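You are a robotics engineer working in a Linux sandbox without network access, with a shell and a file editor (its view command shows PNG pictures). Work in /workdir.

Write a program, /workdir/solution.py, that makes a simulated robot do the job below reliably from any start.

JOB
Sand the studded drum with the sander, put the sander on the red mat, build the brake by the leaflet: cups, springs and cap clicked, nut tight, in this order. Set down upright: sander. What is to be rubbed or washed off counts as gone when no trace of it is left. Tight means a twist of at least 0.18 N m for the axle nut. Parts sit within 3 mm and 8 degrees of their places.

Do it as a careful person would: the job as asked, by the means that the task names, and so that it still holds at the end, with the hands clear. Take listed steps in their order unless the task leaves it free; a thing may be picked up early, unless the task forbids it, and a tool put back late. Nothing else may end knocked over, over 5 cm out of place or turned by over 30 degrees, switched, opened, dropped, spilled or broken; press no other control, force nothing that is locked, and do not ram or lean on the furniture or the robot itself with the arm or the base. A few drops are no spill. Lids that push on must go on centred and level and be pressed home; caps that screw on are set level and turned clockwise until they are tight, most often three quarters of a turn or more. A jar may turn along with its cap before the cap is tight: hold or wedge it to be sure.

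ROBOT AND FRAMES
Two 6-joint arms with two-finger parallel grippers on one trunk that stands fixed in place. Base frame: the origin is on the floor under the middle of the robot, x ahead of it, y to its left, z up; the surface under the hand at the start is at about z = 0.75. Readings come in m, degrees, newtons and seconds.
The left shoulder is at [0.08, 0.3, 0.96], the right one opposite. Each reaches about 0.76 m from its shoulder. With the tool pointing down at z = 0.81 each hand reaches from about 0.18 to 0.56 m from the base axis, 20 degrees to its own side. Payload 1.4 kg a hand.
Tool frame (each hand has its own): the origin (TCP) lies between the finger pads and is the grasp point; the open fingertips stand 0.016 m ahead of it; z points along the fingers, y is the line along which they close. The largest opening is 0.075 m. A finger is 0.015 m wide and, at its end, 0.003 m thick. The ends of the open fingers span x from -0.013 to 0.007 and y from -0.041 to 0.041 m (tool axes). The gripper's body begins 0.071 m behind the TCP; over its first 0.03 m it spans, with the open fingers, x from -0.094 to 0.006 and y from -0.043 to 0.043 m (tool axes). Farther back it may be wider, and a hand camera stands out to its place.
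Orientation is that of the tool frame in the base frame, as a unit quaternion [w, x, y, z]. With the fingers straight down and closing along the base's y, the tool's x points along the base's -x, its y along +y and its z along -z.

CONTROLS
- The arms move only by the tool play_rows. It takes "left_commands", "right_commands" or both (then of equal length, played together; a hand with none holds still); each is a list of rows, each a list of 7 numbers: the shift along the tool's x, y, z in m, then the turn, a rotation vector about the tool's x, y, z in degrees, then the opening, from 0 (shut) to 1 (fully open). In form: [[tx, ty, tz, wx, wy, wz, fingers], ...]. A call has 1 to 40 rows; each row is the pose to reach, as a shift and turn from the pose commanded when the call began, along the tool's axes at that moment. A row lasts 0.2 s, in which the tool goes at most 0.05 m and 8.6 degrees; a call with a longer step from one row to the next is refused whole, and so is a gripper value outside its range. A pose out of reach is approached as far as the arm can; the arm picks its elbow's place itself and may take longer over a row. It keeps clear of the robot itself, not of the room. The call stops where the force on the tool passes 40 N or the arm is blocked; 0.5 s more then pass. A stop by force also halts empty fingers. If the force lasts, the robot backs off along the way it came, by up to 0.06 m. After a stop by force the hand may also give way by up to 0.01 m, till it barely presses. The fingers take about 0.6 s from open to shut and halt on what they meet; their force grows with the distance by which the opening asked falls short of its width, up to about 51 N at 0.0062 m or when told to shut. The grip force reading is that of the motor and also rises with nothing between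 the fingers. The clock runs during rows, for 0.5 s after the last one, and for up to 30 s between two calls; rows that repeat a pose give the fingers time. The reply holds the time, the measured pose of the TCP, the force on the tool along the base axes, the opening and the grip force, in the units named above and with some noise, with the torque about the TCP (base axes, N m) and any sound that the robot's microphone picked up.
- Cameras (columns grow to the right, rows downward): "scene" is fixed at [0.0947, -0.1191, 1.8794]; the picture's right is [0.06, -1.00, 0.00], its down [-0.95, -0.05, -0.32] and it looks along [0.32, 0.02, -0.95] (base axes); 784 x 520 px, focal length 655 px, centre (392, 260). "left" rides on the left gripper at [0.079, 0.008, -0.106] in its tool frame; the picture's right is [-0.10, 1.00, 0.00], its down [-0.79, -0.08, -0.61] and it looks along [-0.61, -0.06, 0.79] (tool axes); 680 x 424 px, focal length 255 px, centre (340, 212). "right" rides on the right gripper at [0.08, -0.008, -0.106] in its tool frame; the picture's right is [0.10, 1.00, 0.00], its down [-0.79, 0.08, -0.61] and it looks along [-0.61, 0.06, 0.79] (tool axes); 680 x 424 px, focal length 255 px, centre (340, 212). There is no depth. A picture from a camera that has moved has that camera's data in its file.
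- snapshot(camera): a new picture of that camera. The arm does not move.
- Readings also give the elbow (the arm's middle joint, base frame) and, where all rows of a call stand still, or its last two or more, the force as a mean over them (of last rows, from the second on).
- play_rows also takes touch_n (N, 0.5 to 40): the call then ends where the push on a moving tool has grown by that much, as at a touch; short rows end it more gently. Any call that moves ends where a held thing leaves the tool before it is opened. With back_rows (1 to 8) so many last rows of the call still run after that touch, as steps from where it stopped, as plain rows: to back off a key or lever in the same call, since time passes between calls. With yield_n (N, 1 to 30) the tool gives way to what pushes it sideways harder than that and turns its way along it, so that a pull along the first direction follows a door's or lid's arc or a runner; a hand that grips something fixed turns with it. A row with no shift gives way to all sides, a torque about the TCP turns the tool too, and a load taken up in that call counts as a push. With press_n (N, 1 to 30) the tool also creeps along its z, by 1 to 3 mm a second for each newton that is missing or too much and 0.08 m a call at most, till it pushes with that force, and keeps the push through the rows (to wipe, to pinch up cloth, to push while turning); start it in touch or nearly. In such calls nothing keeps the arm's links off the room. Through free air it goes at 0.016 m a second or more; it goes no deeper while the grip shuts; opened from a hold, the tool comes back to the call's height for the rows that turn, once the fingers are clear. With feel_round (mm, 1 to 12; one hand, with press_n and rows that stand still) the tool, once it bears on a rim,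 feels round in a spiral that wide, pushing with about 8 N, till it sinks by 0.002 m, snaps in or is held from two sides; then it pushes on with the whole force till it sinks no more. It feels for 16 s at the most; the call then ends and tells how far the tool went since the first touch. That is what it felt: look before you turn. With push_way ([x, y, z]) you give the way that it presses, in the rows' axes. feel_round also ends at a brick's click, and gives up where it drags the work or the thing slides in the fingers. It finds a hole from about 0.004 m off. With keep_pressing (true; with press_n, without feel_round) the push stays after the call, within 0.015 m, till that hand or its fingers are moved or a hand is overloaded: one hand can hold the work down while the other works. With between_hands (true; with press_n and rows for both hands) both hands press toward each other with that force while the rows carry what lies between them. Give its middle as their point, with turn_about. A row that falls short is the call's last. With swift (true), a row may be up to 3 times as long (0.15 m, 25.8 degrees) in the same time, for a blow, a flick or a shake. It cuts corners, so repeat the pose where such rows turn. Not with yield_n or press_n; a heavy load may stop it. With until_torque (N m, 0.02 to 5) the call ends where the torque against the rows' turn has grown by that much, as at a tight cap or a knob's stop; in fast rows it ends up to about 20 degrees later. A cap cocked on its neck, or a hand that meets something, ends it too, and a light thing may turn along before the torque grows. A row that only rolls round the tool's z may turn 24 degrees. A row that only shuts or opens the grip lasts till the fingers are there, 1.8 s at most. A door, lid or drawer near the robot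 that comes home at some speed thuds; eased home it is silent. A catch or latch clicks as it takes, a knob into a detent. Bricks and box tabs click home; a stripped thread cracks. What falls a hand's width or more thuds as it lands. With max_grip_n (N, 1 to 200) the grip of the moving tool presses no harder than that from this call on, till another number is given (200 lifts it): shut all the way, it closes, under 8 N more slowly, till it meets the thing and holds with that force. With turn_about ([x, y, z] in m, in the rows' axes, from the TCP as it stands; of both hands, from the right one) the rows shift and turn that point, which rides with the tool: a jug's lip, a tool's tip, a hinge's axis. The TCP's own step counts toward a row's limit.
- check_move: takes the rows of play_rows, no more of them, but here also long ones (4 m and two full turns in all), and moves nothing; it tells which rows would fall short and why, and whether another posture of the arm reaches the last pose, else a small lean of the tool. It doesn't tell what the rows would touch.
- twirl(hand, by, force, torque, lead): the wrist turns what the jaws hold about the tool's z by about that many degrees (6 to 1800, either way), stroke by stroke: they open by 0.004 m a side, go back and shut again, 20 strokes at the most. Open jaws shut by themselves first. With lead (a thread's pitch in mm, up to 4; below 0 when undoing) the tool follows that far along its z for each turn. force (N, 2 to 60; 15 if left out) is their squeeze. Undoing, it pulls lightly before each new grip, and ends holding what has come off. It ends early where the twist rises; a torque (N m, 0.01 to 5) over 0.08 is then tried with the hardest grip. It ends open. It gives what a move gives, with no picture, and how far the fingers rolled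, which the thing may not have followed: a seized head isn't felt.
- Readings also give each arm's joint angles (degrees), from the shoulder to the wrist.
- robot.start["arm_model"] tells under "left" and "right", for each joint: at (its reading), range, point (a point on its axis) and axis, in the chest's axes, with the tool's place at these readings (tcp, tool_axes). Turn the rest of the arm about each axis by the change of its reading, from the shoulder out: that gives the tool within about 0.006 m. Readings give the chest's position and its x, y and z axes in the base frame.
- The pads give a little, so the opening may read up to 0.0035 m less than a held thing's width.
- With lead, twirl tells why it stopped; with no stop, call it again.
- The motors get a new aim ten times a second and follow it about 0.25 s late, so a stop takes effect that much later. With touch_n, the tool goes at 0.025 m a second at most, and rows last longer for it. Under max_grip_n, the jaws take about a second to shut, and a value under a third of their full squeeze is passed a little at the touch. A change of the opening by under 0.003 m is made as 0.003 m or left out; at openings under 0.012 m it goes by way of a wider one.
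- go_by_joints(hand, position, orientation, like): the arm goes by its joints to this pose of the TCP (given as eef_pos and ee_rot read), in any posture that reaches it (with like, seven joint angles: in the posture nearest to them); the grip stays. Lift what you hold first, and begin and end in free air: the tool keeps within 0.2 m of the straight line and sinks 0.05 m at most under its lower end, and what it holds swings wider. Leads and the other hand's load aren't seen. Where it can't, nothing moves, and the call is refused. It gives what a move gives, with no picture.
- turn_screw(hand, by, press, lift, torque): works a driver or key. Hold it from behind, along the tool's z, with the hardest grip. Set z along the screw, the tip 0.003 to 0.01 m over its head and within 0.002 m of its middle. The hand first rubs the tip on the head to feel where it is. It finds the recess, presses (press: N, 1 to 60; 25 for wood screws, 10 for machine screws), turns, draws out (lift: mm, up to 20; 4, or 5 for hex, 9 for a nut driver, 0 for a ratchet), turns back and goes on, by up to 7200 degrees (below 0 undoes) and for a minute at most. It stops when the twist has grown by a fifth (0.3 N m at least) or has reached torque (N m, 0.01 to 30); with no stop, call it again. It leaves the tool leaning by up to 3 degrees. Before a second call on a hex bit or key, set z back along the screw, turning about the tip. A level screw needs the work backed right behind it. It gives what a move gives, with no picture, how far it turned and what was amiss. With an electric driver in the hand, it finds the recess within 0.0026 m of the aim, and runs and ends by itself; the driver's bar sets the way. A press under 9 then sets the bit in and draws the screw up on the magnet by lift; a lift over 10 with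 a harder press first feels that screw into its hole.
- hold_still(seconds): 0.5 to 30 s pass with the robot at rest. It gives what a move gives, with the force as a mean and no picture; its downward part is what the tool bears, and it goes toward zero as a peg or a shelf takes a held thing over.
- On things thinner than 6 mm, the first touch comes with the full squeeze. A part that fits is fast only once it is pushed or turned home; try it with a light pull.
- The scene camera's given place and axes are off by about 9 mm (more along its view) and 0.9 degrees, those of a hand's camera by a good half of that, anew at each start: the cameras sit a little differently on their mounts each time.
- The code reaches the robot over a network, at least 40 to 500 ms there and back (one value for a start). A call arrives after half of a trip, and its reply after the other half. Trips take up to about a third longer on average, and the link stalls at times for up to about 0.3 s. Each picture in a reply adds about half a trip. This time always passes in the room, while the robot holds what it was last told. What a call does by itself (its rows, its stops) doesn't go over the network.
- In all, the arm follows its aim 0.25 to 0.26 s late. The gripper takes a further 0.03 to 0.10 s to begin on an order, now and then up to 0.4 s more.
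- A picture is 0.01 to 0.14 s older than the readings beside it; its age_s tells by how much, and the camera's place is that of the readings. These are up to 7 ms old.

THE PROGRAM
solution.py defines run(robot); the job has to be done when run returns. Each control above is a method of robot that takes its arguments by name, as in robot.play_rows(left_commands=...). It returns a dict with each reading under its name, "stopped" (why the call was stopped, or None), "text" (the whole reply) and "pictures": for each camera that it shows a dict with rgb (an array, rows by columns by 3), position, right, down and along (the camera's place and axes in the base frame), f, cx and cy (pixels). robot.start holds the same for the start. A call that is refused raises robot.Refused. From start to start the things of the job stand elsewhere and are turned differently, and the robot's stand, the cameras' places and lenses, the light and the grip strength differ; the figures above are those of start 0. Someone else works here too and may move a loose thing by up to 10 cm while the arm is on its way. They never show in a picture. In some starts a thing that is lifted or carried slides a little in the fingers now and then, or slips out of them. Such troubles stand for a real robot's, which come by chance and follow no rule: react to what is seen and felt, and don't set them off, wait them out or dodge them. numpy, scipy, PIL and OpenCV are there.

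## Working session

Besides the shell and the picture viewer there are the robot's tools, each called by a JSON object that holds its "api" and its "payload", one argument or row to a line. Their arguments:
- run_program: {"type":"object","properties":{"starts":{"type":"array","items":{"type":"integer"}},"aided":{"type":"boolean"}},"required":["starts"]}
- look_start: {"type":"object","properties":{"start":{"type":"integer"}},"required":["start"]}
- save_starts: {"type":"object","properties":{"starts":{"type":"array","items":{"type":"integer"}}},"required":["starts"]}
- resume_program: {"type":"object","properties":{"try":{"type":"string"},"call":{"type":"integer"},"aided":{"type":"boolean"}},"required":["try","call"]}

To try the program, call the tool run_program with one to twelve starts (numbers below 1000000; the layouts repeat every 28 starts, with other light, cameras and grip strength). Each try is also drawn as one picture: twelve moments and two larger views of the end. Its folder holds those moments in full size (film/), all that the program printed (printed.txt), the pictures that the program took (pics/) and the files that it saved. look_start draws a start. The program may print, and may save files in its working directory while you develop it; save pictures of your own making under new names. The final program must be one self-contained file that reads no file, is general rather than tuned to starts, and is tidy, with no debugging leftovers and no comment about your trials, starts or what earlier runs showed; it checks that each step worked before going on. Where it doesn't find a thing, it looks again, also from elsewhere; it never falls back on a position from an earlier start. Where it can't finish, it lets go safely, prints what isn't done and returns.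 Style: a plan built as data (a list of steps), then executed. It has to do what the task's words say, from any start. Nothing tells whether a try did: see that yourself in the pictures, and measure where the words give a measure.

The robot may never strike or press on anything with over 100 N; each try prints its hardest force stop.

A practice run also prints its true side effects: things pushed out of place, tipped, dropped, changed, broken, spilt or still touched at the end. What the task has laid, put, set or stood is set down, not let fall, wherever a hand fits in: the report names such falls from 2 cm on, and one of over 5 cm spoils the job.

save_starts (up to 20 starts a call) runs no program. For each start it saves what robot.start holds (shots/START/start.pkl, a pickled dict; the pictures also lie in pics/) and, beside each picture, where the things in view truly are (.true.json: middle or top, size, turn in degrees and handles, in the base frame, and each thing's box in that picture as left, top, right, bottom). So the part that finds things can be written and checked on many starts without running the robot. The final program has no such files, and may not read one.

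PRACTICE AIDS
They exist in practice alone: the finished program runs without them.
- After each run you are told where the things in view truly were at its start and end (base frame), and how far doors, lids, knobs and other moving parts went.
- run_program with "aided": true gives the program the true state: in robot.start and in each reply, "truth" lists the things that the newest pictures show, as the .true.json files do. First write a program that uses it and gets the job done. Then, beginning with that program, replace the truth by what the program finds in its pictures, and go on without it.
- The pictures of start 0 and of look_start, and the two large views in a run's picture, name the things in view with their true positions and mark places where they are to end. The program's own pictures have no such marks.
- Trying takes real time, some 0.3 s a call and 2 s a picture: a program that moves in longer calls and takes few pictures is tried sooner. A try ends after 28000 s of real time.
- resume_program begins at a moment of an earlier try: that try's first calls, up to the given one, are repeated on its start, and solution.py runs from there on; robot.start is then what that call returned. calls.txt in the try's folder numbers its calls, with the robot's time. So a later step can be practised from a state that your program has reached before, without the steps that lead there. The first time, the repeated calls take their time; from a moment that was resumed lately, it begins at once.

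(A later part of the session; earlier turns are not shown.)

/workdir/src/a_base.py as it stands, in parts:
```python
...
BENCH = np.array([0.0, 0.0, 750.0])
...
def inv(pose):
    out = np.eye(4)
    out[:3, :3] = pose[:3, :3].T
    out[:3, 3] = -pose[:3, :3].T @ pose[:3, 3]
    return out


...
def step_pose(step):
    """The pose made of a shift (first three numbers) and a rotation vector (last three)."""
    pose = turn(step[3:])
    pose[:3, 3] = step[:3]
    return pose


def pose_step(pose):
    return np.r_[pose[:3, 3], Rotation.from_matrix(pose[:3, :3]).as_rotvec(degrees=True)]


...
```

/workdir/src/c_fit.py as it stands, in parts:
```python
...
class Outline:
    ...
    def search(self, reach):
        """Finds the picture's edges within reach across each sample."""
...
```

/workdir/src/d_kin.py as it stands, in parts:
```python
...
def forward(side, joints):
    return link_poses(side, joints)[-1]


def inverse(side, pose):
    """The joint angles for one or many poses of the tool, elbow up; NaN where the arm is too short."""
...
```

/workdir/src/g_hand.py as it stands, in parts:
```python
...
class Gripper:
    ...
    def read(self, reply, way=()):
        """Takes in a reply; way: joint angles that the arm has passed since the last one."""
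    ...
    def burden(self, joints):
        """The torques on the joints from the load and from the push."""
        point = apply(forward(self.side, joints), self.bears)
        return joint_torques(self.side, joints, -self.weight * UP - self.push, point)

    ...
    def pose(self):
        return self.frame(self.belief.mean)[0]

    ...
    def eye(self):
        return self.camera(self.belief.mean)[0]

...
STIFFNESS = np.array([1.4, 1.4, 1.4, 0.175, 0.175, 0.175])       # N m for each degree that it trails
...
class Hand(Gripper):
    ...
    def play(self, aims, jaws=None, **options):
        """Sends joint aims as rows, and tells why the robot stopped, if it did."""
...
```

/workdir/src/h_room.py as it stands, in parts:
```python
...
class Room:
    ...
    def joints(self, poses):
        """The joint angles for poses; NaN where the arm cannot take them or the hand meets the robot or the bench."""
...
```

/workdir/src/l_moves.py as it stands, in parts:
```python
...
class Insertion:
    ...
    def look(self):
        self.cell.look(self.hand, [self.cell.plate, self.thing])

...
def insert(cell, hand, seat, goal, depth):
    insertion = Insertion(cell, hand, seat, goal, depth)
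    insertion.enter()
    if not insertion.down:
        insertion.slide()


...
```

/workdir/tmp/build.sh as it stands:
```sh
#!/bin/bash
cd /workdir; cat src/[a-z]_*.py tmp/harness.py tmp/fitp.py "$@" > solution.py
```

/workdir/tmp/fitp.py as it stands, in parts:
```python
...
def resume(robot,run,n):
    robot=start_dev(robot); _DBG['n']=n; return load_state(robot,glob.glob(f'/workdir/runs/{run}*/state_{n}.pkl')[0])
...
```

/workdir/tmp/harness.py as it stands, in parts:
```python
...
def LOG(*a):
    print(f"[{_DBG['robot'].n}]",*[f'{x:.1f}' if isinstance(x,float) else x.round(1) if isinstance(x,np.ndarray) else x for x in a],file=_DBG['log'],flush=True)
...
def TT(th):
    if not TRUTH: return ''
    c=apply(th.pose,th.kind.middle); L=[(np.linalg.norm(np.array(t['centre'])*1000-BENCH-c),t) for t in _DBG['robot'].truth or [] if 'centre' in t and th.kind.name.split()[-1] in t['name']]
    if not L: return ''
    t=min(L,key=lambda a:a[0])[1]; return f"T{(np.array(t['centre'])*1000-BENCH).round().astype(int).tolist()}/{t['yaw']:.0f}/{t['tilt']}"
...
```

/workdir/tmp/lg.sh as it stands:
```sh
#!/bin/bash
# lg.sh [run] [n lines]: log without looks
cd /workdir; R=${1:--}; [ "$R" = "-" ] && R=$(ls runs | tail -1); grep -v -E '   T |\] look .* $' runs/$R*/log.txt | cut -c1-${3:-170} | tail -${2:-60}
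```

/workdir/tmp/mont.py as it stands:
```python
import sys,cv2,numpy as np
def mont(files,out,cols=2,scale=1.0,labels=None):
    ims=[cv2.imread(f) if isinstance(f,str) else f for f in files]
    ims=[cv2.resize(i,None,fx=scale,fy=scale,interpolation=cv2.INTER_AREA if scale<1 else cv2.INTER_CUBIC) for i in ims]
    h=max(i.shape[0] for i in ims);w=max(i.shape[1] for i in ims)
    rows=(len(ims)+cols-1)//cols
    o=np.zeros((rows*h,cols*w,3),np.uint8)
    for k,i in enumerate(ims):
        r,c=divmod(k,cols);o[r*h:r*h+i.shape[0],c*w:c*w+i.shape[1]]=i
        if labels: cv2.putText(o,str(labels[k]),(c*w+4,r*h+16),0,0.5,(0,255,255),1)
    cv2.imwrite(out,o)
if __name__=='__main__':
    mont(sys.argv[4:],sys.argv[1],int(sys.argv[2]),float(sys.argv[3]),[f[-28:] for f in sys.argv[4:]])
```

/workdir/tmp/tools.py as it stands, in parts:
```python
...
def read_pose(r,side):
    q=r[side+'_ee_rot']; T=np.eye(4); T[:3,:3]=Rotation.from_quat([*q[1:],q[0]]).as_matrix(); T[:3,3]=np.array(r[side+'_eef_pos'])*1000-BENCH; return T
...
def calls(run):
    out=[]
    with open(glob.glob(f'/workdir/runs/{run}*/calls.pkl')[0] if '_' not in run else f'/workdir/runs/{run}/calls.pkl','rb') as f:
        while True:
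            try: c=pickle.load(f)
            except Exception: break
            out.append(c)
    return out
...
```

```bash
cd /workdir && cat > tmp/blk.py <<'EOF'
from tools import *
rows=[]
for run in sorted(os.listdir('runs')):
    if int(run[:3])<int(sys.argv[1]) or not os.path.exists(f'runs/{run}/calls.pkl'): continue
    C=[c for c in calls(run) if c[0]!='overlay']; aim={}; last=C[0][2]
    for k,(n,kw,r) in enumerate(C):
        if isinstance(r,str) or r is None or 'left_eef_pos' not in r: continue
        if n=='go_by_joints':
            T=np.eye(4); T[:3,:3]=Rotation.from_quat(np.roll(kw['orientation'],-1)).as_matrix(); T[:3,3]=np.array(kw['position'])*1000-BENCH; aim[kw['hand']]=T
        if n=='play_rows':
            s='left' if 'left_commands' in kw else 'right'; cm=np.array(kw[s+'_commands']); A=aim.get(s,read_pose(last,s)); m=read_pose(r,s)
            As=[A@step_pose(c[:6]*[1e3,1e3,1e3,1,1,1]) for c in cm]; st=r['stopped'] or ''
            if st:
                import re; i=int(re.search(r'row (\d+)',st).group(1)) if 'row' in st else len(cm); B=As[i-1]; m=read_pose(last,s) if np.linalg.norm(read_pose(last,s)[:3,3]-m[:3,3])<15 else m; aim[s]=read_pose(r,s)
            else: B=As[-1]; aim[s]=B; i=len(cm)
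            e=pose_step(inv(m)@B); lag=np.linalg.norm(e[:3]); ang=np.linalg.norm(e[3:])
            if lag>50 or 'block' in st: print(run[:3],k,'BLK' if 'block' in st else st[20:50],f'row {i}/{len(cm)} lag {lag:.0f} ang {ang:.1f} dt {r["clock"]-last["clock"]:.1f}',(inverse(s,B)-inverse(s,m)).round(1),np.array(r[s+'_ft_force']),np.array(last[s+'_ft_force']),[x for x in kw if 'commands' not in x and kw[x]])
        last=r
EOF
python tmp/blk.py 13 | awk '{print}' | sort -k3,3 -s | cut -c1-170 | head -90
```

```text
017 23  row 2/2 lag 55 ang 6.8 dt 0.9 [ 0.2  5.   1.7  0.   0.9 -0.2] [-2.5  0.9  9.1] [-0.7  0.3  8.5] []
017 25  row 2/2 lag 58 ang 7.2 dt 1.4 [-0.1  4.4  3.4 -0.6  1.1  0. ] [ 2.5 -1.2 12.1] [-2.5  0.9  9.1] []
017 26  row 2/2 lag 70 ang 9.6 dt 0.9 [0.2 6.  2.7 0.6 1.3 0.4] [ 3.5 -1.1 14.9] [ 2.5 -1.2 12.1] []
017 27  row 2/2 lag 94 ang 12.5 dt 1.0 [-0.1  8.1  3.9  0.4  1.9 -0.1] [-3.4  0.2 18.1] [ 3.5 -1.1 14.9] []
017 29  row 2/2 lag 99 ang 13.9 dt 1.2 [0.1 8.6 3.8 1.2 2.4 0.4] [ 2.4 -0.6 21. ] [-3.4  0.2 18.1] []
017 30  row 2/2 lag 111 ang 15.8 dt 1.0 [-0.1  9.7  3.9  1.9  2.8 -0.3] [-2.4 -0.6 22. ] [ 2.4 -0.6 21. ] []
021 29  row 2/2 lag 73 ang 10.7 dt 1.0 [ 0.2  4.2  2.7  3.8 -0.1 -0. ] [-0.7  0.3  7. ] [-0.2  0.1  4.7] []
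021 30  row 3/3 lag 119 ang 18.7 dt 1.2 [ 0.4  6.3  4.6  7.6 -1.3 -0.4] [-1.2  1.7 14.4] [-0.7  0.3  7. ] []
024 189  row 3/3 lag 63 ang 10.2 dt 1.2 [-0.1  3.6  2.5  4.  -0.1  0. ] [1.9 1.1 7.9] [2.6 2.4 3.4] []
024 190  row 2/2 lag 86 ang 14.3 dt 1.0 [-0.2  4.9  3.4  6.  -0.3 -0. ] [-2.2 -0.6 11.1] [1.9 1.1 7.9] []
024 191  row 3/3 lag 128 ang 21.9 dt 1.2 [ 0.2  7.5  4.9  9.5 -0.2  0.1] [ 3.8  1.5 19.9] [-2.2 -0.6 11.1] []
024 248  row 2/2 lag 53 ang 6.9 dt 1.2 [-0.2  3.6  3.4 -0.6  2.8 -0. ] [-1.2 -0.6 10.1] [0.6 0.1 4.6] []
024 249  row 2/2 lag 73 ang 10.1 dt 1.0 [ 0.   5.   4.3 -0.   4.5 -0.6] [-0.8  0.1 14.5] [-1.2 -0.6 10.1] []
024 250  row 2/2 lag 90 ang 13.3 dt 0.9 [-0.3  5.7  5.7  0.4  6.3 -0. ] [ 1.  -1.6 20.5] [-0.8  0.1 14.5] []
025 14  row 2/2 lag 53 ang 7.5 dt 1.0 [ 0.   5.2  2.9 -0.6  0.1 -0.4] [ 0.9  0.2 20. ] [ 2.3  0.6 17.7] []
025 15  row 2/2 lag 59 ang 8.4 dt 1.0 [-0.3  5.8  3.3 -0.8 -0.7 -0.4] [-0.4  0.9 23.2] [ 0.9  0.2 20. ] []
025 16  row 2/2 lag 64 ang 9.0 dt 0.9 [-0.4  6.5  3.4 -0.9 -0.7 -0.4] [ 1.4  0.3 24.7] [-0.4  0.9 23.2] []
025 17  row 2/2 lag 70 ang 9.7 dt 1.0 [-0.3  7.   4.  -1.3 -0.6 -0.4] [ 2.4  1.1 29.2] [ 1.4  0.3 24.7] []
025 18  row 2/2 lag 74 ang 10.2 dt 1.0 [-0.2  7.4  4.2 -1.5 -0.7 -0.2] [ 2.2 -0.7 29.8] [ 2.4  1.1 29.2] []
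025 26  row 2/2 lag 56 ang 10.4 dt 1.0 [-0.   2.8  1.6  6.1 -0.5 -0.1] [-2.4  1.3 15.1] [-2.6  1.  13.8] []
025 27  row 2/2 lag 67 ang 12.5 dt 1.0 [ 0.2  3.   2.2  7.2 -0.7  0.3] [-1.5 -0.3 13.4] [-2.4  1.3 15.1] []
025 28  row 2/2 lag 85 ang 15.8 dt 0.9 [-0.2  3.1  3.2  9.5 -0.7 -0.3] [ 2.2 -0.2 12.6] [-1.5 -0.3 13.4] []
025 29  row 2/2 lag 98 ang 18.6 dt 1.0 [ 0.1  3.4  3.4 11.8 -1.   0.3] [ 2.7 -1.2 12.8] [ 2.2 -0.2 12.6] []
025 30  row 2/2 lag 106 ang 20.5 dt 1.0 [-0.2  4.1  3.3 13.1 -0.9  0.5] [ 2.4  0.4 12.4] [ 2.7 -1.2 12.8] []
025 40  row 2/2 lag 60 ang 9.6 dt 1.0 [0.  4.  1.4 4.2 0.5 0.2] [ 0.7 -0.7 10.2] [-0.5  0.5  7.5] []
025 41  row 2/2 lag 70 ang 11.2 dt 1.0 [-0.2  4.   2.5  4.7  0.6 -0.5] [-0.4  1.2 12.9] [ 0.7 -0.7 10.2] []
025 42  row 2/2 lag 77 ang 12.8 dt 0.9 [ 0.2  4.5  2.2  6.   0.4 -0.4] [-0.3 -0.6 12.8] [-0.4  1.2 12.9] []
025 43  row 2/2 lag 94 ang 15.6 dt 1.0 [-0.2  5.5  3.1  7.   0.2  0. ] [ 2.3  0.7 14.4] [-0.3 -0.6 12.8] []
025 44  row 2/2 lag 111 ang 18.4 dt 1.0 [0.1 6.4 3.9 8.1 0.3 0.4] [ 0.2  0.2 16.1] [ 2.3  0.7 14.4] []
025 45  row 2/2 lag 126 ang 21.0 dt 0.9 [-0.3  7.4  4.3  9.4 -0.5 -0.1] [ 1.9  0.5 18.5] [ 0.2  0.2 16.1] []
025 58  row 2/2 lag 54 ang 5.4 dt 1.0 [ 0.3  4.2  2.5 -1.4 -0.7  0.5] [-3.9  0.9 17.5] [-5.1  1.  11.6] []
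025 59  row 2/2 lag 61 ang 6.7 dt 0.9 [ 0.2  5.1  2.1 -0.6 -0.7  0.5] [-6.   0.7 16.7] [-3.9  0.9 17.5] []
025 60  row 2/2 lag 67 ang 7.1 dt 1.0 [ 0.2  6.   1.7 -0.6 -1.   0.4] [-5.7  0.5 18.2] [-6.   0.7 16.7] []
025 61  row 2/2 lag 76 ang 8.0 dt 1.0 [-0.2  6.7  2.3 -1.  -0.9  0.3] [-5.7  1.4 19.9] [-5.7  0.5 18.2] []
025 62  row 2/2 lag 85 ang 9.2 dt 0.9 [ 0.3  7.7  2.2 -0.7 -1.   0.5] [-7.7  0.4 23.1] [-5.7  1.4 19.9] []
025 63  row 2/2 lag 95 ang 10.0 dt 1.0 [-0.   8.4  2.8 -1.1 -0.9  0.5] [-6.2  0.7 26.4] [-7.7  0.4 23.1] []
025 64  row 2/2 lag 104 ang 11.1 dt 1.0 [ 0.2  9.3  3.  -1.2 -1.   0.6] [-7.7  1.  28.3] [-6.2  0.7 26.4] []
025 65  row 2/2 lag 110 ang 11.7 dt 0.9 [-0.2  9.8  3.2 -1.3 -1.1  0.5] [-7.6  1.8 30.5] [-7.7  1.  28.3] []
025 72  row 2/2 lag 56 ang 8.6 dt 1.0 [-0.3  3.1  1.3  4.2  0.2 -0.5] [-1.7  2.1  7.1] [-4.1  1.3  7.5] []
025 73  row 2/2 lag 83 ang 13.4 dt 1.0 [-0.2  3.3  2.9  7.2 -0.1 -0.5] [ 0.7  0.8 11.9] [-1.7  2.1  7.1] []
025 84  row 2/2 lag 59 ang 8.8 dt 0.9 [-0.   3.3  1.4  4.  -1.   0.2] [-5.7 -0.8 10.4] [-4.4  0.5  8.1] []
025 85  row 2/2 lag 63 ang 9.7 dt 1.0 [-0.1  3.6  1.1  4.9 -0.9 -0.4] [-4.   1.4 10.1] [-5.7 -0.8 10.4] []
025 86  row 2/2 lag 76 ang 11.4 dt 1.0 [ 0.2  4.1  2.   5.2 -0.8 -0.1] [-5.3  0.8 13.1] [-4.   1.4 10.1] []
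025 87  row 2/2 lag 86 ang 13.1 dt 0.9 [-0.2  4.9  1.8  6.4 -1.   0.5] [-4.4  0.2 13.5] [-5.3  0.8 13.1] []
025 88  row 2/2 lag 99 ang 14.8 dt 1.0 [ 0.2  5.7  2.2  6.9 -1.   0.3] [-4.3 -0.8 14.8] [-4.4  0.2 13.5] []
025 89  row 2/2 lag 115 ang 17.5 dt 0.9 [-0.2  6.4  2.8  8.2 -1.  -0.3] [-6.3  0.8 19.8] [-4.3 -0.8 14.8] []
025 90  row 2/2 lag 126 ang 19.4 dt 1.0 [ 0.3  7.3  2.6  9.5 -0.9  0.5] [-6.5 -0.3 19.9] [-6.3  0.8 19.8] []
025 91  row 2/2 lag 135 ang 20.5 dt 1.0 [-0.1  8.1  3.   9.3 -1.1  0.6] [-8.4  0.2 22.5] [-6.5 -0.3 19.9] []
025 92  row 2/2 lag 151 ang 23.0 dt 0.9 [-0.   8.9  3.5 10.6 -1.   0.6] [-7.   1.9 24.6] [-8.4  0.2 22.5] []
025 93  row 2/2 lag 159 ang 24.5 dt 1.0 [ 0.3  9.4  3.4 11.6 -1.1  0.6] [-8.8  0.2 26.8] [-7.   1.9 24.6] []
026 7  row 4/4 lag 54 ang 7.2 dt 1.3 [ 0.1  3.7  0.7  2.9  0.3 -0. ] [-0.8 -2.   3.5] [-1.  -0.9 -1.7] []
026 10  row 2/2 lag 73 ang 9.6 dt 1.2 [ 0.3  5.2  0.5  4.   1.  -0.3] [-3.9 -3.9  7.3] [-8.  -6.   5.6] []
026 11  row 2/2 lag 113 ang 16.2 dt 1.0 [0.5 6.9 1.6 7.5 1.9 0.2] [-5.4 -4.7 11.5] [-3.9 -3.9  7.3] []
026 12  row 2/2 lag 138 ang 21.1 dt 0.9 [ 0.5  7.6  2.7 10.4  2.8  0.7] [-3.8 -4.6 15.4] [-5.4 -4.7 11.5] []
026 32  row 2/2 lag 63 ang 10.1 dt 0.9 [0.1 3.5 2.3 3.6 3.6 0. ] [-1.5  0.8  8. ] [-0.4 -0.1  5.2] []
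026 33  row 2/2 lag 91 ang 14.4 dt 1.0 [ 0.3  5.1  3.3  5.3  5.5 -0.5] [-1.1  2.2 12.8] [-1.5  0.8  8. ] []
026 34  row 2/2 lag 114 ang 17.6 dt 1.0 [ 0.8  6.7  3.8  6.6  7.  -1.3] [ 0.1  3.2 17.5] [-1.1  2.2 12.8] []
026 35  row 2/2 lag 127 ang 19.2 dt 1.0 [ 1.5  7.9  3.7  7.   8.8 -2.2] [-2.9  4.9 20.8] [ 0.1  3.2 17.5] []
026 36  row 2/2 lag 152 ang 23.0 dt 0.9 [ 2.   9.4  5.1  7.6 10.4 -2.1] [-2.8  7.2 25.6] [-2.9  4.9 20.8] []
026 37  row 2/2 lag 160 ang 24.1 dt 1.0 [ 2.4 10.1  4.9  7.7 11.6 -2.3] [-1.   7.1 28. ] [-2.8  7.2 25.6] []
027 9  row 4/4 lag 53 ang 7.2 dt 1.4 [-0.4  3.3  0.8  3.   0.7  0.1] [-0.7 -0.1  4.9] [-0.5 -0.4 -0.2] []
027 12  row 2/2 lag 56 ang 6.8 dt 1.2 [-0.1  4.3  0.3  1.9  1.4  0.1] [-4.5 -4.1  6.9] [-7.9 -3.9  5.1] []
027 13  row 2/2 lag 79 ang 11.1 dt 1.0 [0.1 4.4 2.  4.3 2.8 0.2] [-1.9 -1.4  7.8] [-4.5 -4.1  6.9] []
027 14  row 2/2 lag 105 ang 15.3 dt 1.0 [0.4 6.  1.8 7.1 3.7 0.1] [-4.6 -4.  10.5] [-1.9 -1.4  7.8] []
027 15  row 2/2 lag 119 ang 17.4 dt 0.9 [ 0.6  7.4  1.4  8.1  4.2 -0. ] [-8.7 -7.7 13.9] [-4.6 -4.  10.5] []
027 16  row 2/2 lag 141 ang 20.1 dt 1.1 [ 0.9  8.7  2.1  8.9  4.8 -0.4] [-10.1 -10.5  17.2] [-8.7 -7.7 13.9] []
027 17  row 2/2 lag 164 ang 23.5 dt 1.0 [ 1.2 10.   2.9 10.   5.7  0.3] [-11.3 -11.8  21.6] [-10.1 -10.5  17.2] []
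027 18  row 2/2 lag 180 ang 25.7 dt 1.0 [ 1.4 11.   3.4 10.6  6.3  0.4] [-12.4 -13.9  23. ] [-11.3 -11.8  21.6] []
027 65  row 2/2 lag 66 ang 8.3 dt 1.0 [-0.3  6.3  1.4  0.5 -0.7  0.1] [-9.3  6.4 19. ] [-8.9  4.2 13.9] []
027 80  row 2/2 lag 54 ang 6.5 dt 1.0 [-0.7  5.6 -0.3  1.2 -0.8  0.2] [-3.1  0.1 10.8] [-1.   0.7  9.2] []
027 81  row 2/2 lag 82 ang 9.4 dt 0.9 [-0.4  7.4  1.6  0.4 -0.9  0.3] [-2.8  2.7 16.8] [-3.1  0.1 10.8] []
027 82  row 2/2 lag 95 ang 10.9 dt 1.0 [-0.7  8.2  2.4  0.2 -1.   0.2] [-2.9  1.3 20.1] [-2.8  2.7 16.8] []
027 83  row 2/2 lag 113 ang 13.4 dt 0.9 [-0.4  9.7  3.   0.5 -1.2 -0.2] [-5.   2.7 23.4] [-2.9  1.3 20.1] []
027 84  row 2/2 lag 129 ang 15.4 dt 1.0 [-0.8 11.   3.6  0.8 -1.1 -0.2] [-6.3  3.1 27. ] [-5.   2.7 23.4] []
028 10  row 1/1 lag 55 ang 6.9 dt 0.7 [0.  3.8 0.9 2.1 0.4 0.3] [-3.3 -2.3  5. ] [-0.4 -1.4  2.1] []
030 136  row 4/4 lag 54 ang 10.2 dt 1.3 [0.1 1.4 2.3 6.6 0.5 0.4] [4.1 2.2 5.6] [4.7 3.1 0.2] []
030 137  row 4/4 lag 56 ang 10.5 dt 1.4 [-0.2  1.6  2.2  6.6  0.   0.2] [3.3 2.6 7.2] [4.1 2.2 5.6] []
030 143  row 4/4 lag 61 ang 10.3 dt 1.4 [-0.3  2.2  2.8  5.2  0.6  0.2] [2.3 2.  6.8] [1.7 2.3 3. ] []
030 150  row 4/4 lag 67 ang 10.8 dt 1.4 [-0.1  2.9  2.9  5.   1.  -0.4] [1.  0.7 9.4] [-3.8 -2.7 -0.9] []
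030 156  row 4/4 lag 70 ang 11.1 dt 1.4 [-0.   3.6  2.5  5.  -0.1 -0. ] [-0.2  0.4 11. ] [-1.1 -0.7  3.4] []
030 162  row 4/4 lag 74 ang 11.0 dt 1.3 [-0.1  3.8  3.2  3.9  1.2 -0.6] [-1.1 -0.3 12.2] [-1.2  0.   2.9] []
030 168  row 5/5 lag 74 ang 12.1 dt 1.6 [ 0.   3.8  2.   6.3  0.1 -0.1] [ 0.1 -1.5  9.5] [2.7 2.4 2. ] []
030 169  row 4/4 lag 80 ang 12.6 dt 1.4 [0.1 4.3 2.6 5.5 0.2 0.7] [-0.9 -1.  11.6] [ 0.1 -1.5  9.5] []
030 176  row 5/5 lag 71 ang 11.8 dt 1.6 [0.3 3.  2.9 5.9 0.  0.2] [2.  0.5 8.8] [ 5.1  4.3 -1. ] []
030 177  row 4/4 lag 77 ang 12.3 dt 1.4 [0.4 3.6 3.1 5.6 0.1 0. ] [-0.1 -1.  12.2] [2.  0.5 8.8] []
030 183  row 5/5 lag 69 ang 12.2 dt 1.6 [0.2 2.8 2.2 7.1 0.3 0.4] [ 0.9 -0.5  7.9] [ 0.7  1.4 -6.3] []
030 184  row 4/4 lag 75 ang 12.7 dt 1.4 [-0.1  3.4  2.5  6.7 -0.2  0.3] [0.2 0.1 7.4] [ 0.9 -0.5  7.9] []
030 190  row 5/5 lag 67 ang 12.1 dt 1.5 [ 0.2  2.3  2.4  7.4 -0.2 -0. ] [5.1 1.5 9.2] [ 7.3  3.9 -3.7] []
030 191  row 4/4 lag 72 ang 12.5 dt 1.5 [ 0.2  2.9  2.7  7.  -0.2 -0.3] [0.9 0.  7.7] [5.1 1.5 9.2] []
030 197  row 5/5 lag 68 ang 13.3 dt 1.6 [ 0.   1.4  2.4  9.5  0.9 -0. ] [3.5 5.  6. ] [10.1  8.2 -5.7] []
```

```bash
cd /workdir && python tmp/blk.py 13 > tmp/blk.txt; grep BLK tmp/blk.txt | cut -c1-170 | head -50; echo; grep -v BLK tmp/blk.txt | awk '$1>=30' | awk '($5>=70)' | cut -c1-150 | tail -22
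```

```text
021 31 BLK row 2/2 lag 160 ang 25.9 dt 1.4 [-0.1  8.4  6.1 11.3 -1.7  0.3] [ 1.  -0.8  0.5] [-1.2  1.7 14.4] []
021 32 BLK row 6/6 lag 213 ang 37.4 dt 2.3 [-0.3 10.6  7.2 19.6 -2.9  0.4] [-2.1  2.5  4.3] [ 1.  -0.8  0.5] []
024 192 BLK row 2/2 lag 156 ang 27.4 dt 1.4 [-0.5  9.9  5.1 12.4 -0.6  0. ] [-0.7  0.4 -0.2] [ 3.8  1.5 19.9] []
024 296 BLK row 3/3 lag 113 ang 18.0 dt 2.0 [0.1 5.4 2.6 9.8 1.9 0.5] [ 0.6 -0.9  0.2] [-2.8 -1.9  4.4] []
025 31 BLK row 2/2 lag 133 ang 25.1 dt 1.2 [ 0.5  4.8  5.  15.2 -0.9  0.4] [ 0.6 -0.1  1.1] [ 2.4  0.4 12.4] []
025 46 BLK row 2/2 lag 143 ang 24.0 dt 1.5 [ 0.   8.5  4.9 10.7 -0.6 -0.3] [1.7 0.5 0. ] [ 1.9  0.5 18.5] []
025 74 BLK row 2/2 lag 104 ang 17.2 dt 1.4 [-0.3  3.7  3.6  9.9 -0.5 -0.5] [-0.1 -0.4  0.7] [ 0.7  0.8 11.9] []
025 120 BLK row 3/3 lag 147 ang 24.5 dt 1.7 [ 0.3  7.1  3.3 14.1 -0.   0.1] [-1.5 -0.8 -0.1] [-4.7 -0.1  8.2] []
025 122 BLK row 5/5 lag 213 ang 36.6 dt 2.0 [ 0.1  8.6  6.8 21.1 -0.5  0.1] [-2.3 -0.1  1.1] [-0.7 -0.3  8.9] []
026 13 BLK row 2/2 lag 171 ang 26.9 dt 1.5 [ 0.4  9.3  3.2 13.9  3.7  0.8] [-2.4 -1.3  1.4] [-3.8 -4.6 15.4] []
027 85 BLK row 2/2 lag 145 ang 17.3 dt 1.1 [-0.1 12.3  4.3  0.8 -1.1  0.5] [-0.9 -0.4  0.7] [-6.3  3.1 27. ] []
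028 14 BLK row 9/15 lag 258 ang 43.5 dt 2.3 [-0.1 13.3  5.3 24.3  5.1  0.8] [-3.4 -0.7  0.4] [-2.4 -2.8  2.2] []
028 28 BLK row 8/12 lag 185 ang 29.0 dt 2.0 [ 0.6 13.4  5.4 10.2  1.5  0.3] [-2.9 -1.9  3.7] [-3.4 -2.   0.4] []
032 16 BLK row 4/4 lag 145 ang 22.2 dt 1.9 [-0.4  8.1  5.1  9.   1.9 -0.8] [-1.4 -2.2  2.9] [-1.5  0.6 12.5] []
032 17 BLK row 6/6 lag 131 ang 20.8 dt 2.3 [-0.   6.6  4.8  9.2  2.5  0.3] [-2.  -2.3  3.1] [-1.4 -2.2  2.9] []
032 18 BLK row 6/6 lag 131 ang 21.0 dt 2.3 [-0.   6.9  4.1 10.   1.3  0.2] [-1.3 -1.6  2.5] [-2.  -2.3  3.1] []
032 19 BLK row 6/6 lag 132 ang 21.0 dt 2.5 [-0.   6.8  4.2  9.9  1.   0.3] [-1.3 -2.2  4. ] [-1.3 -1.6  2.5] []
032 20 BLK row 6/6 lag 132 ang 21.1 dt 2.2 [-0.   7.   3.8 10.2  0.9  0.2] [-1.3 -0.3  3.6] [-1.3 -2.2  4. ] []
032 21 BLK row 6/6 lag 132 ang 20.9 dt 2.3 [-0.   6.8  4.2  9.8  1.   0.1] [-0.9 -1.   3. ] [-1.3 -0.3  3.6] []
032 22 BLK row 6/6 lag 133 ang 20.8 dt 2.3 [-0.   6.9  4.2  9.8  0.9 -0.3] [-1.6 -1.2  2.9] [-0.9 -1.   3. ] []
032 23 BLK row 6/6 lag 133 ang 20.7 dt 2.2 [-0.1  6.9  4.   9.8  0.8 -0.4] [-1.3 -1.5  3.4] [-1.6 -1.2  2.9] []
032 24 BLK row 6/6 lag 131 ang 20.7 dt 2.5 [-0.1  6.7  4.  10.1  0.9 -0.2] [-1.4 -1.8  2.8] [-1.3 -1.5  3.4] []
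032 25 BLK row 7/7 lag 149 ang 24.0 dt 2.4 [-0.1  7.7  4.3 12.1  1.2  0.2] [ 0.  -0.2  2.4] [-1.4 -1.8  2.8] []
032 26 BLK row 7/7 lag 166 ang 27.2 dt 2.5 [-0.1  8.6  4.5 14.1  1.3  0.2] [-3.  -2.9  3.7] [ 0.  -0.2  2.4] []
032 27 BLK row 7/7 lag 183 ang 30.5 dt 2.5 [-0.1  9.6  4.6 16.2  1.4  0.1] [-2.9 -1.4  3.1] [-3.  -2.9  3.7] []
032 28 BLK row 8/8 lag 199 ang 33.7 dt 2.6 [-0.1 10.6  4.7 18.3  1.7  0.1] [-3.1 -1.4  2.6] [-2.9 -1.4  3.1] []
032 29 BLK row 8/8 lag 215 ang 36.5 dt 2.7 [-0.1 11.4  5.5 19.7  1.9 -0.3] [-6.9 -5.5  4.4] [-3.1 -1.4  2.6] []
032 30 BLK row 8/8 lag 230 ang 39.6 dt 2.1 [-0.1 12.4  5.5 21.8  2.1 -1. ] [-4.2 -3.7  0.8] [-6.9 -5.5  4.4] []
032 31 BLK row 8/9 lag 245 ang 42.7 dt 2.1 [-0.1 13.2  5.7 23.8  2.4 -1. ] [-6.  -5.   4.4] [-4.2 -3.7  0.8] []
033 67 BLK row 5/5 lag 130 ang 13.8 dt 2.1 [ 0.5 -7.7 -3.7 -2.3  0.1  0.6] [ 1.4 -1.1 -0.9] [-3.8  4.3  1.4] []
033 69 BLK row 6/6 lag 98 ang 12.5 dt 2.5 [ 0.2 -4.5 -3.2 -4.7  0.5  0.5] [ 2.6 -1.9 -0.3] [ 1.4 -1.1 -0.9] []
033 73 BLK row 4/4 lag 98 ang 12.5 dt 2.1 [ 0.2 -4.5 -3.3 -4.7  0.5  0.4] [ 3.2 -2.5 -2.1] [-2.8  3.  -1.8] []
034 4 BLK row 1/1 lag 81 ang 12.2 dt 1.2 [ 0.1 -3.  -2.2 -7.  -0.1 -0. ] [ 0.9 -1.6 -0.9] [ 3.9 -3.1 -6.4] ['swift']
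034 5 BLK row 1/1 lag 98 ang 14.6 dt 1.3 [ 0.  -3.7 -2.4 -8.5 -0.1  0.1] [ 1.2  0.  -0.4] [ 0.9 -1.6 -0.9] ['swift']
034 6 BLK row 1/1 lag 110 ang 16.2 dt 1.3 [-0.  -4.2 -2.9 -9.2 -0.1  0.1] [ 0.7 -0.8 -1.2] [ 1.2  0.  -0.4] ['swift']
034 7 BLK row 1/1 lag 122 ang 18.1 dt 1.2 [  0.   -4.7  -3.  -10.4  -0.1   0.2] [ 1.   0.2 -0.8] [ 0.7 -0.8 -1.2] ['swift']
034 8 BLK row 2/2 lag 135 ang 19.8 dt 1.5 [  0.1  -5.1  -3.6 -11.1  -0.    0.2] [ 1.7 -0.5 -1.7] [ 1.   0.2 -0.8] ['swift']
034 9 BLK row 2/2 lag 147 ang 21.8 dt 1.7 [  0.1  -5.6  -3.6 -12.6  -0.1   0.2] [ 0.9 -1.  -2.3] [ 1.7 -0.5 -1.7] ['swift']
034 10 BLK row 2/2 lag 159 ang 23.6 dt 1.4 [  0.1  -6.   -4.  -13.6  -0.1   0.2] [-2.5  1.4 -4.8] [ 0.9 -1.  -2.3] ['swift']
034 11 BLK row 2/2 lag 171 ang 25.4 dt 1.5 [  0.1  -6.4  -4.3 -14.7  -0.1   0.2] [ 1.7 -1.5 -1.5] [-2.5  1.4 -4.8] ['swift']

031 32  row 4/4 lag 50 ang 5.5 dt 1.3 [-0.1  3.6  1.6  0.4  0.1 -1. ] [-1.1 -0.7  5.3] [-2.5 -3.7  2.9] []
031 88  row 4/4 lag 51 ang 7.2 dt 1.4 [ 0.2  2.5  3.1  1.5 -0.4 -0.5] [ 1.6  0.3 10.8] [-1.1 -0.5  3.3] []
031 92  row 4/4 lag 50 ang 7.4 dt 1.4 [ 0.3  2.8  2.5  2.1  0.2 -0.3] [-0.5  1.2 10.5] [-3.1  1.4 -0.6] []
032 10  row 4/4 lag 57 ang 7.0 dt 1.4 [-0.1  3.9  2.   1.2 -0.  -0.7] [-0.5 -1.   8.3] [-1.6 -1.3  3.4] []
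032 11  row 4/4 lag 76 ang 10.0 dt 1.4 [-0.2  4.6  3.1  2.4  0.4 -0.5] [-3.1 -1.2  9.9] [-0.5 -1.   8.3] []
032 12  row 4/4 lag 94 ang 13.2 dt 1.3 [-0.3  5.4  3.7  4.   1.4 -0.3] [-1.9 -0.2 11.4] [-3.1 -1.2  9.9] []
032 13  row 4/4 lag 109 ang 16.1 dt 1.4 [-0.4  6.2  3.9  6.   1.3 -0.6] [-2.1 -0.7 12. ] [-1.9 -0.2 11.4] []
032 14  row 4/4 lag 110 ang 16.1 dt 1.4 [-0.3  6.3  3.8  6.1  0.9 -0.8] [-0.1 -0.5 12.8] [-2.1 -0.7 12. ] []
032 15  row 4/4 lag 126 ang 19.1 dt 1.3 [-0.4  7.2  4.2  7.7  1.7 -0.9] [-1.5  0.6 12.5] [-0.1 -0.5 12.8] []
033 10  row 4/4 lag 53 ang 7.2 dt 1.4 [ 0.1  3.6  1.5  2.2  0.9 -1. ] [-3.4 -2.1  4.1] [2.  1.6 4.1] []
033 11  row 4/4 lag 62 ang 7.3 dt 1.4 [ 0.2  4.   2.5  0.8  0.8 -1. ] [ 0.5 -1.9  8.2] [-3.4 -2.1  4.1] []
033 12  row 5/5 lag 62 ang 7.3 dt 1.6 [-0.1  4.4  1.9  1.1  0.4 -0.8] [-5.  -2.8  8.4] [ 0.5 -1.9  8.2] ['swift']
033 13  row 5/5 lag 61 ang 7.4 dt 1.5 [-0.4  4.   2.3  1.   0.9 -0.1] [-1.2  0.1  9.1] [-5.  -2.8  8.4] ['swift']
033 14  row 5/5 lag 57 ang 7.3 dt 1.6 [-0.2  4.   1.4  1.9  0.8 -0.7] [-5.5 -2.7  5.5] [-1.2  0.1  9.1] ['swift']
033 15  row 5/5 lag 57 ang 7.5 dt 1.6 [ 0.1  4.1  1.2  2.2  1.1 -0. ] [-4.9 -3.   4.9] [-5.5 -2.7  5.5] ['swift']
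033 16  row 5/5 lag 58 ang 7.2 dt 1.6 [ 0.2  4.   1.8  1.4  0.8 -0.2] [-4.8 -4.5  5.1] [-4.9 -3.   4.9] ['swift']
033 17  row 5/5 lag 53 ang 7.6 dt 1.6 [-0.3  3.9  0.2  3.5  0.9 -0.7] [1.  0.8 6.4] [-4.8 -4.5  5.1] ['swift']
033 19  row 5/5 lag 53 ang 6.9 dt 1.6 [-0.1  3.5  1.4  2.   0.7 -0.5] [-1.5  0.   3. ] [-3.7 -2.8  6.5] ['swift']
033 20  row 5/5 lag 55 ang 7.2 dt 1.6 [-0.2  3.6  1.4  2.1  0.3 -0.3] [ 1.5 -0.8  7.4] [-1.5  0.   3. ] ['swift']
033 71  row 5/5 lag 51 ang 9.8 dt 1.7 [ 0.1 -0.6 -1.2 -7.9  0.4  0.3] [-2.8  3.  -1.8] [ 2.6 -1.9 -0.3] []
033 75  row 5/5 lag 51 ang 9.8 dt 1.7 [-0.  -0.6 -1.2 -8.   0.3  0.3] [-3.5  4.  -0.1] [ 3.2 -2.5 -2.1] []
034 3  row 1/1 lag 69 ang 10.4 dt 0.8 [ 0.1 -2.5 -1.9 -5.9 -0.1 -0. ] [ 3.9 -3.1 -6.4] [-1.1  1.  -4.6] ['swift']
```

```bash
cd /workdir && cat > tmp/run10.py <<'EOF'
def gbj(h,aim):
    h.aim=aim; h.synced=False; pose=forward(h.side,aim); qq=np.roll(Rotation.from_matrix(pose[:3,:3]).as_quat(),1)
    r=h.robot.go_by_joints(hand=h.side,position=((pose[:3,3]+BENCH)/1000).tolist(),orientation=qq.tolist(),like=np.insert(aim,2,0).tolist()); h.read(r); h.reply=r; return r['stopped']
def run(robot):
    cell=resume(robot,'033',467)
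    try:
        h=cell.hands[0]; th=h.held; q=h.joints.copy(); z0=h.pose[2,3]
        def rep(w,tr): LOG(w,(tr or '')[:60],h.force,h.torque,h.aim-h.joints,h.pose[:3,3],np.linalg.norm((forward('left',h.aim)-forward('left',h.joints))[:3,3]),h.reply['clock'],TT(th))
        for w in (4,6,7,8,9,10,11,12,13,14):
            h.weight=w; rep(w,gbj(h,q-h.burden(q)/STIFFNESS))
            if h.pose[2,3]>z0+8: break
        r=cell.robot.hold_still(seconds=3); h.read(r); LOG(r['stopped'],r['left_mean force'],h.pose[:3,3])
        cell.look(h,[th]); LOG(pose_step(th.pose))
        rep(w,h.play([h.aim]*10))
        rep(w,h.play([h.aim+[1,0,0,0,0,0]]))
    except Exception: LOG(_tb.format_exc()[-700:])
EOF
tmp/build.sh tmp/run10.py
```

```text
(no output)
```

{"api": "resume_program", "payload": {
  "try": "runs/033_start24",
  "call": 467,
  "aided": true
}}

```text
start 24: the program ran to its end; ended at 672 s after 14 calls; force stops 0; side effects: br drum is still touched; picture: runs/035_start24/film.png
truly, at the start (base frame, m): sander middle [0.343, -0.138, 0.768], turned -103.0 degrees; studded drum middle [0.55, -0.166, 0.798], turned 51.0 degrees; red mat top [0.36, -0.27, 0.755], turned -90.0 degrees; wheel cylinder middle [0.366, 0.378, 0.763], turned 72.0 degrees; relined shoe middle [0.484, 0.415, 0.764], turned 77.0 degrees; wheel bearing middle [0.345, 0.108, 0.756], turned -36.0 degrees; relined shoe middle [0.422, 0.275, 0.764], turned -97.0 degrees; wheel bearing middle [0.406, 0.184, 0.756], turned 49.0 degrees; spacer tube middle [0.425, 0.061, 0.772], turned -174.0 degrees; axle washer middle [0.365, 0.035, 0.763], turned -90.0 degrees; hold-down cup middle [0.533, 0.488, 0.756], turned -8.0 degrees; hold-down cup middle [0.375, 0.44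, 0.756], turned -128.0 degrees; return spring middle [0.653, 0.217, 0.754], turned -140.0 degrees; return spring middle [0.625, 0.376, 0.754], turned -17.0 degrees; axle nut middle [0.384, -0.025, 0.756], turned -144.0 degrees; dust cap middle [0.639, 0.47, 0.765], turned 4.0 degrees
truly, at the end (base frame, m): sander middle [0.343, -0.138, 0.768], turned -103.0 degrees; studded drum middle [0.546, -0.163, 0.798], turned 51.0 degrees; red mat top [0.36, -0.27, 0.755], turned -90.0 degrees; wheel cylinder middle [0.601, 0.07, 0.809], turned -89.0 degrees; relined shoe middle [0.544, 0.109, 0.809], turned 90.0 degrees; wheel bearing middle [0.545, 0.07, 0.827], turned -46.0 degrees; relined shoe middle [0.544, 0.031, 0.809], turned -90.0 degrees; wheel bearing middle [0.407, 0.184, 0.756], turned 50.0 degrees; spacer tube middle [0.545, 0.07, 0.855], turned 165.0 degrees; axle washer middle [0.365, 0.035, 0.763], turned -90.0 degrees; hold-down cup middle [0.545, 0.126, 0.817], turned -120.0 degrees; return spring middle [0.582, 0.07, 0.812], turned 88.0 degrees; axle nut middle [0.384, -0.025, 0.756], turned -144.0 degrees; dust cap middle [0.639, 0.47, 0.765], turned 4.0 degrees; cork-lined disc middle [0.455, -0.59, 0.819], turned 0.0 degrees; cork-lined disc middle [0.455, -0.56, 0.819], turned 0.0 degrees
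```

```bash
cd /workdir && tmp/lg.sh - 70 200
```

```text
[1] 4  [-2.4  1.4 -4.8] [ 0.  -0.2  0.2] [ 0.  -1.7 -1.2 -4.1 -0.1  0.1] [ 540.8 -160.    86. ] 46.6 656.4 T[546, -163, 48]/51/0
[2] 6  [-0.6  0.3 -8.1] [ 0.  -0.1  0.1] [-0.  -2.6 -1.9 -6.  -0.1 -0. ] [ 540.7 -160.2   86.1] 69.9 657.3 T[546, -163, 48]/51/0
[3] 7  [ 0.3  0.9 -5.1] [ 0.1  0.2 -0.2] [-0.2 -3.1 -2.1 -7.1 -0.2 -0.1] [ 540.5 -160.3   85.5] 82.3 658.1 T[546, -163, 48]/51/0
[4] 8  [-1.6  1.6 -8.5] [-0.  -0.1  0.1] [-0.2 -3.5 -2.3 -8.2 -0.3 -0. ] [ 540.5 -160.2   86. ] 93.4 658.9 T[546, -163, 48]/51/0
[5] 9  [ 0.2 -0.9 -9.4] [ 0.  0. -0.] [-0.1 -4.  -2.5 -9.3 -0.1 -0. ] [ 540.6 -160.4   86. ] 105.1 659.7 T[546, -163, 48]/51/0
[6] 10  [ -0.3   0.4 -10.3] [-0.  -0.1  0. ] [ -0.   -4.4  -2.7 -10.5  -0.1   0. ] [ 540.5 -160.2   85.7] 117.1 660.5 T[546, -163, 48]/51/0
[7] 11  [  0.7  -2.  -11.4] [-0.  -0.1  0.1] [  0.   -4.8  -3.2 -11.3   0.    0.1] [ 540.5 -160.3   86.1] 128.7 661.3 T[546, -163, 48]/51/0
[8] 12  [ -2.1   1.5 -11.2] [-0.  -0.   0.1] [ -0.1  -5.3  -3.4 -12.4  -0.1   0.1] [ 540.5 -160.1   85.5] 141.1 662.0 T[546, -163, 48]/51/0
[9] 13  [  2.3  -3.7 -13.4] [ 0.1 -0.1  0.3] [  0.1  -5.7  -3.8 -13.4   0.    0.1] [ 540.6 -160.    85.7] 152.6 662.8 T[546, -163, 48]/51/0
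[10] 14  [  1.4  -0.7 -13.7] [0.1 0.1 0.1] [ -0.   -6.1  -4.  -14.5  -0.1   0. ] [ 540.4 -160.1   85.4] 164.7 663.6 T[546, -163, 48]/51/0
[11] None [0.1, -0.15, -13.08] [ 540.4 -160.1   85.3]
[12] [ 542.9 -162.4   -0.8   -0.4   -0.4  -38.9]
[13] 14 stopped in row 10 (left hand): the arm was blocked; the comm [-0.3 -1.2 -5.9] [ 0.1 -0.1  0. ] [0. 0. 0. 0. 0. 0.] [ 538.7 -158.1   80.3] 0.0 670.8 T[546, -163, 48]/51/0
[14] 14  [ 2.6  0.3 -1.5] [ 0.1  0.3 -0.2] [ 0.8 -0.1  0.1 -0.1  0.1  0. ] [ 538.1 -158.9   80. ] 8.9 671.5 T[546, -163, 48]/51/0
```

```bash
cd /workdir && sed -i 's/for w in (4,6,7,8,9,10,11,12,13,14)/for w in (6,10,13,14,15,16,17,18,19,20,22,24)/' tmp/run10.py && python - <<'EOF'
s=open('/workdir/tmp/run10.py').read()
s=s.replace("""        rep(w,h.play([h.aim]*10))
        rep(w,h.play([h.aim+[1,0,0,0,0,0]]))
""","")
open('/workdir/tmp/run10.py','w').write(s)
EOF
tmp/build.sh tmp/run10.py
```

```text
(no output)
```

{"api": "resume_program", "payload": {
  "try": "runs/033_start24",
  "call": 467,
  "aided": true
}}

```text
start 24: the program ran to its end; ended at 670 s after 14 calls; force stops 0; side effects: br drum is still touched; picture: runs/036_start24/film.png
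truly, at the start (base frame, m): sander middle [0.343, -0.138, 0.768], turned -103.0 degrees; studded drum middle [0.55, -0.166, 0.798], turned 51.0 degrees; red mat top [0.36, -0.27, 0.755], turned -90.0 degrees; wheel cylinder middle [0.366, 0.378, 0.763], turned 72.0 degrees; relined shoe middle [0.484, 0.415, 0.764], turned 77.0 degrees; wheel bearing middle [0.345, 0.108, 0.756], turned -36.0 degrees; relined shoe middle [0.422, 0.275, 0.764], turned -97.0 degrees; wheel bearing middle [0.406, 0.184, 0.756], turned 49.0 degrees; spacer tube middle [0.425, 0.061, 0.772], turned -174.0 degrees; axle washer middle [0.365, 0.035, 0.763], turned -90.0 degrees; hold-down cup middle [0.533, 0.488, 0.756], turned -8.0 degrees; hold-down cup middle [0.375, 0.44, 0.756], turned -128.0 degrees; return spring middle [0.653, 0.217, 0.754], turned -140.0 degrees; return spring middle [0.625, 0.376, 0.754], turned -17.0 degrees; axle nut middle [0.384, -0.025, 0.756], turned -144.0 degrees; dust cap middle [0.639, 0.47, 0.765], turned 4.0 degrees
truly, at the end (base frame, m): sander middle [0.343, -0.138, 0.768], turned -103.0 degrees; studded drum middle [0.54, -0.158, 0.798], turned 51.0 degrees; red mat top [0.36, -0.27, 0.755], turned -90.0 degrees; wheel cylinder middle [0.601, 0.07, 0.809], turned -89.0 degrees; relined shoe middle [0.544, 0.109, 0.809], turned 90.0 degrees; wheel bearing middle [0.545, 0.07, 0.827], turned -46.0 degrees; relined shoe middle [0.544, 0.031, 0.809], turned -90.0 degrees; wheel bearing middle [0.407, 0.184, 0.756], turned 50.0 degrees; spacer tube middle [0.545, 0.07, 0.855], turned 165.0 degrees; axle washer middle [0.365, 0.035, 0.763], turned -90.0 degrees; hold-down cup middle [0.545, 0.126, 0.817], turned -120.0 degrees; return spring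 middle [0.582, 0.07, 0.812], turned 88.0 degrees; axle nut middle [0.384, -0.025, 0.756], turned -144.0 degrees; dust cap middle [0.639, 0.47, 0.765], turned 4.0 degrees; cork-lined disc middle [0.455, -0.59, 0.819], turned 0.0 degrees; cork-lined disc middle [0.455, -0.56, 0.819], turned 0.0 degrees
```

```bash
cd /workdir && tmp/lg.sh - 70 200; python tmp/ov.py - 2>/dev/null
```

```text
[1] 6  [-2.2  1.2 -6.1] [ 0.1 -0.1  0.2] [ 0.  -2.6 -1.8 -6.1 -0.   0.1] [ 540.7 -160.1   86. ] 69.9 656.5 T[546, -163, 48]/51/0
[2] 10  [ -2.9   1.9 -11.3] [-0.1 -0.2  0.2] [  0.1  -4.4  -2.8 -10.4   0.    0.1] [ 540.5 -160.    85.6] 117.3 657.4 T[546, -163, 48]/51/0
[3] 13  [ -0.9   0.3 -12.6] [ 0.  -0.2  0.2] [  0.1  -5.7  -3.9 -13.3   0.    0.1] [ 540.5 -160.    85.4] 153.0 658.4 T[546, -163, 48]/51/0
[4] 14  [ -3.1   2.6 -11.9] [-0.1 -0.1  0.1] [  0.   -6.1  -4.  -14.5  -0.1   0. ] [ 540.4 -160.    85.5] 164.6 659.1 T[546, -163, 48]/51/0
[5] 15  [ -2.3   1.7 -13.7] [-0.  -0.2  0.1] [  0.1  -6.5  -4.3 -15.4   0.1   0.1] [ 540.6 -160.1   85.7] 176.2 659.9 T[546, -163, 48]/51/0
[6] 16  [ -2.3   2.5 -15.1] [-0.1 -0.1  0.1] [ -0.   -7.   -4.7 -16.4  -0.2   0. ] [ 540.3 -159.9   85. ] 188.9 660.8 T[546, -163, 48]/51/0
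[7] 17  [ -0.6   0.8 -16.9] [ 0.  -0.2  0.1] [  0.1  -7.4  -5.  -17.5  -0.1   0.1] [ 540.5 -159.7   85.5] 200.2 661.6 T[546, -163, 48]/51/0
[8] 18  [ -1.    2.3 -17.4] [-0.1 -0.   0. ] [ -0.   -7.8  -5.2 -18.5  -0.1   0.1] [ 540.4 -160.1   85.4] 212.1 662.4 T[546, -163, 48]/51/0
[9] 19  [ -0.9   0.  -18.3] [-0.  0.  0.] [ -0.   -8.3  -5.6 -19.5   0.    0. ] [ 540.1 -160.1   85.2] 224.1 663.1 T[546, -163, 48]/51/0
[10] 20  [ -0.7   0.6 -19.2] [-0.1  0.  -0. ] [ -0.   -8.7  -5.9 -20.5  -0.    0.1] [ 540.1 -160.    85.1] 236.1 663.9 T[546, -163, 48]/51/0
[11] 22  [ -2.3   4.  -20.2] [ 0.   0.2 -0. ] [ -0.2  -9.6  -6.4 -22.6  -0.2   0.1] [ 539.9 -159.9   84.7] 260.1 664.7 T[546, -163, 48]/51/0
[12] 24 stopped (left hand): the arm was blocked; the commanded pose [-7.4  7.3 -1.5] [-0.3 -0.1 -0. ] [  0.  -10.   -7.9 -27.6  -0.    0.2] [ 531.9 -151.8   74.9] 296.2 665.9 T[540, -158, 48]/51/0
[13] None [-3.24, 3.25, 0.96] [ 531.7 -151.8   74.4]
[14] [ 533.2 -152.5  -11.8    0.5    0.9  -38.9]
```

```bash
cd /workdir && ls runs/036_start24 runs/036_start24/film | head -40; ls tmp/*.png | head -50
```

```text
runs/036_start24:
calls.pkl
calls.txt
film
film.png
log.txt
pics
printed.txt
solution.py

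runs/036_start24/film:
00_656s.png
01_656s.png
02_656s.png
03_656s.png
04_656s.png
05_656s.png
06_670s.png
07_670s.png
08_670s.png
09_670s.png
10_670s.png
11_670s.png
tmp/acc_left.png
tmp/acc_right.png
tmp/m1.png
tmp/m2.png
```

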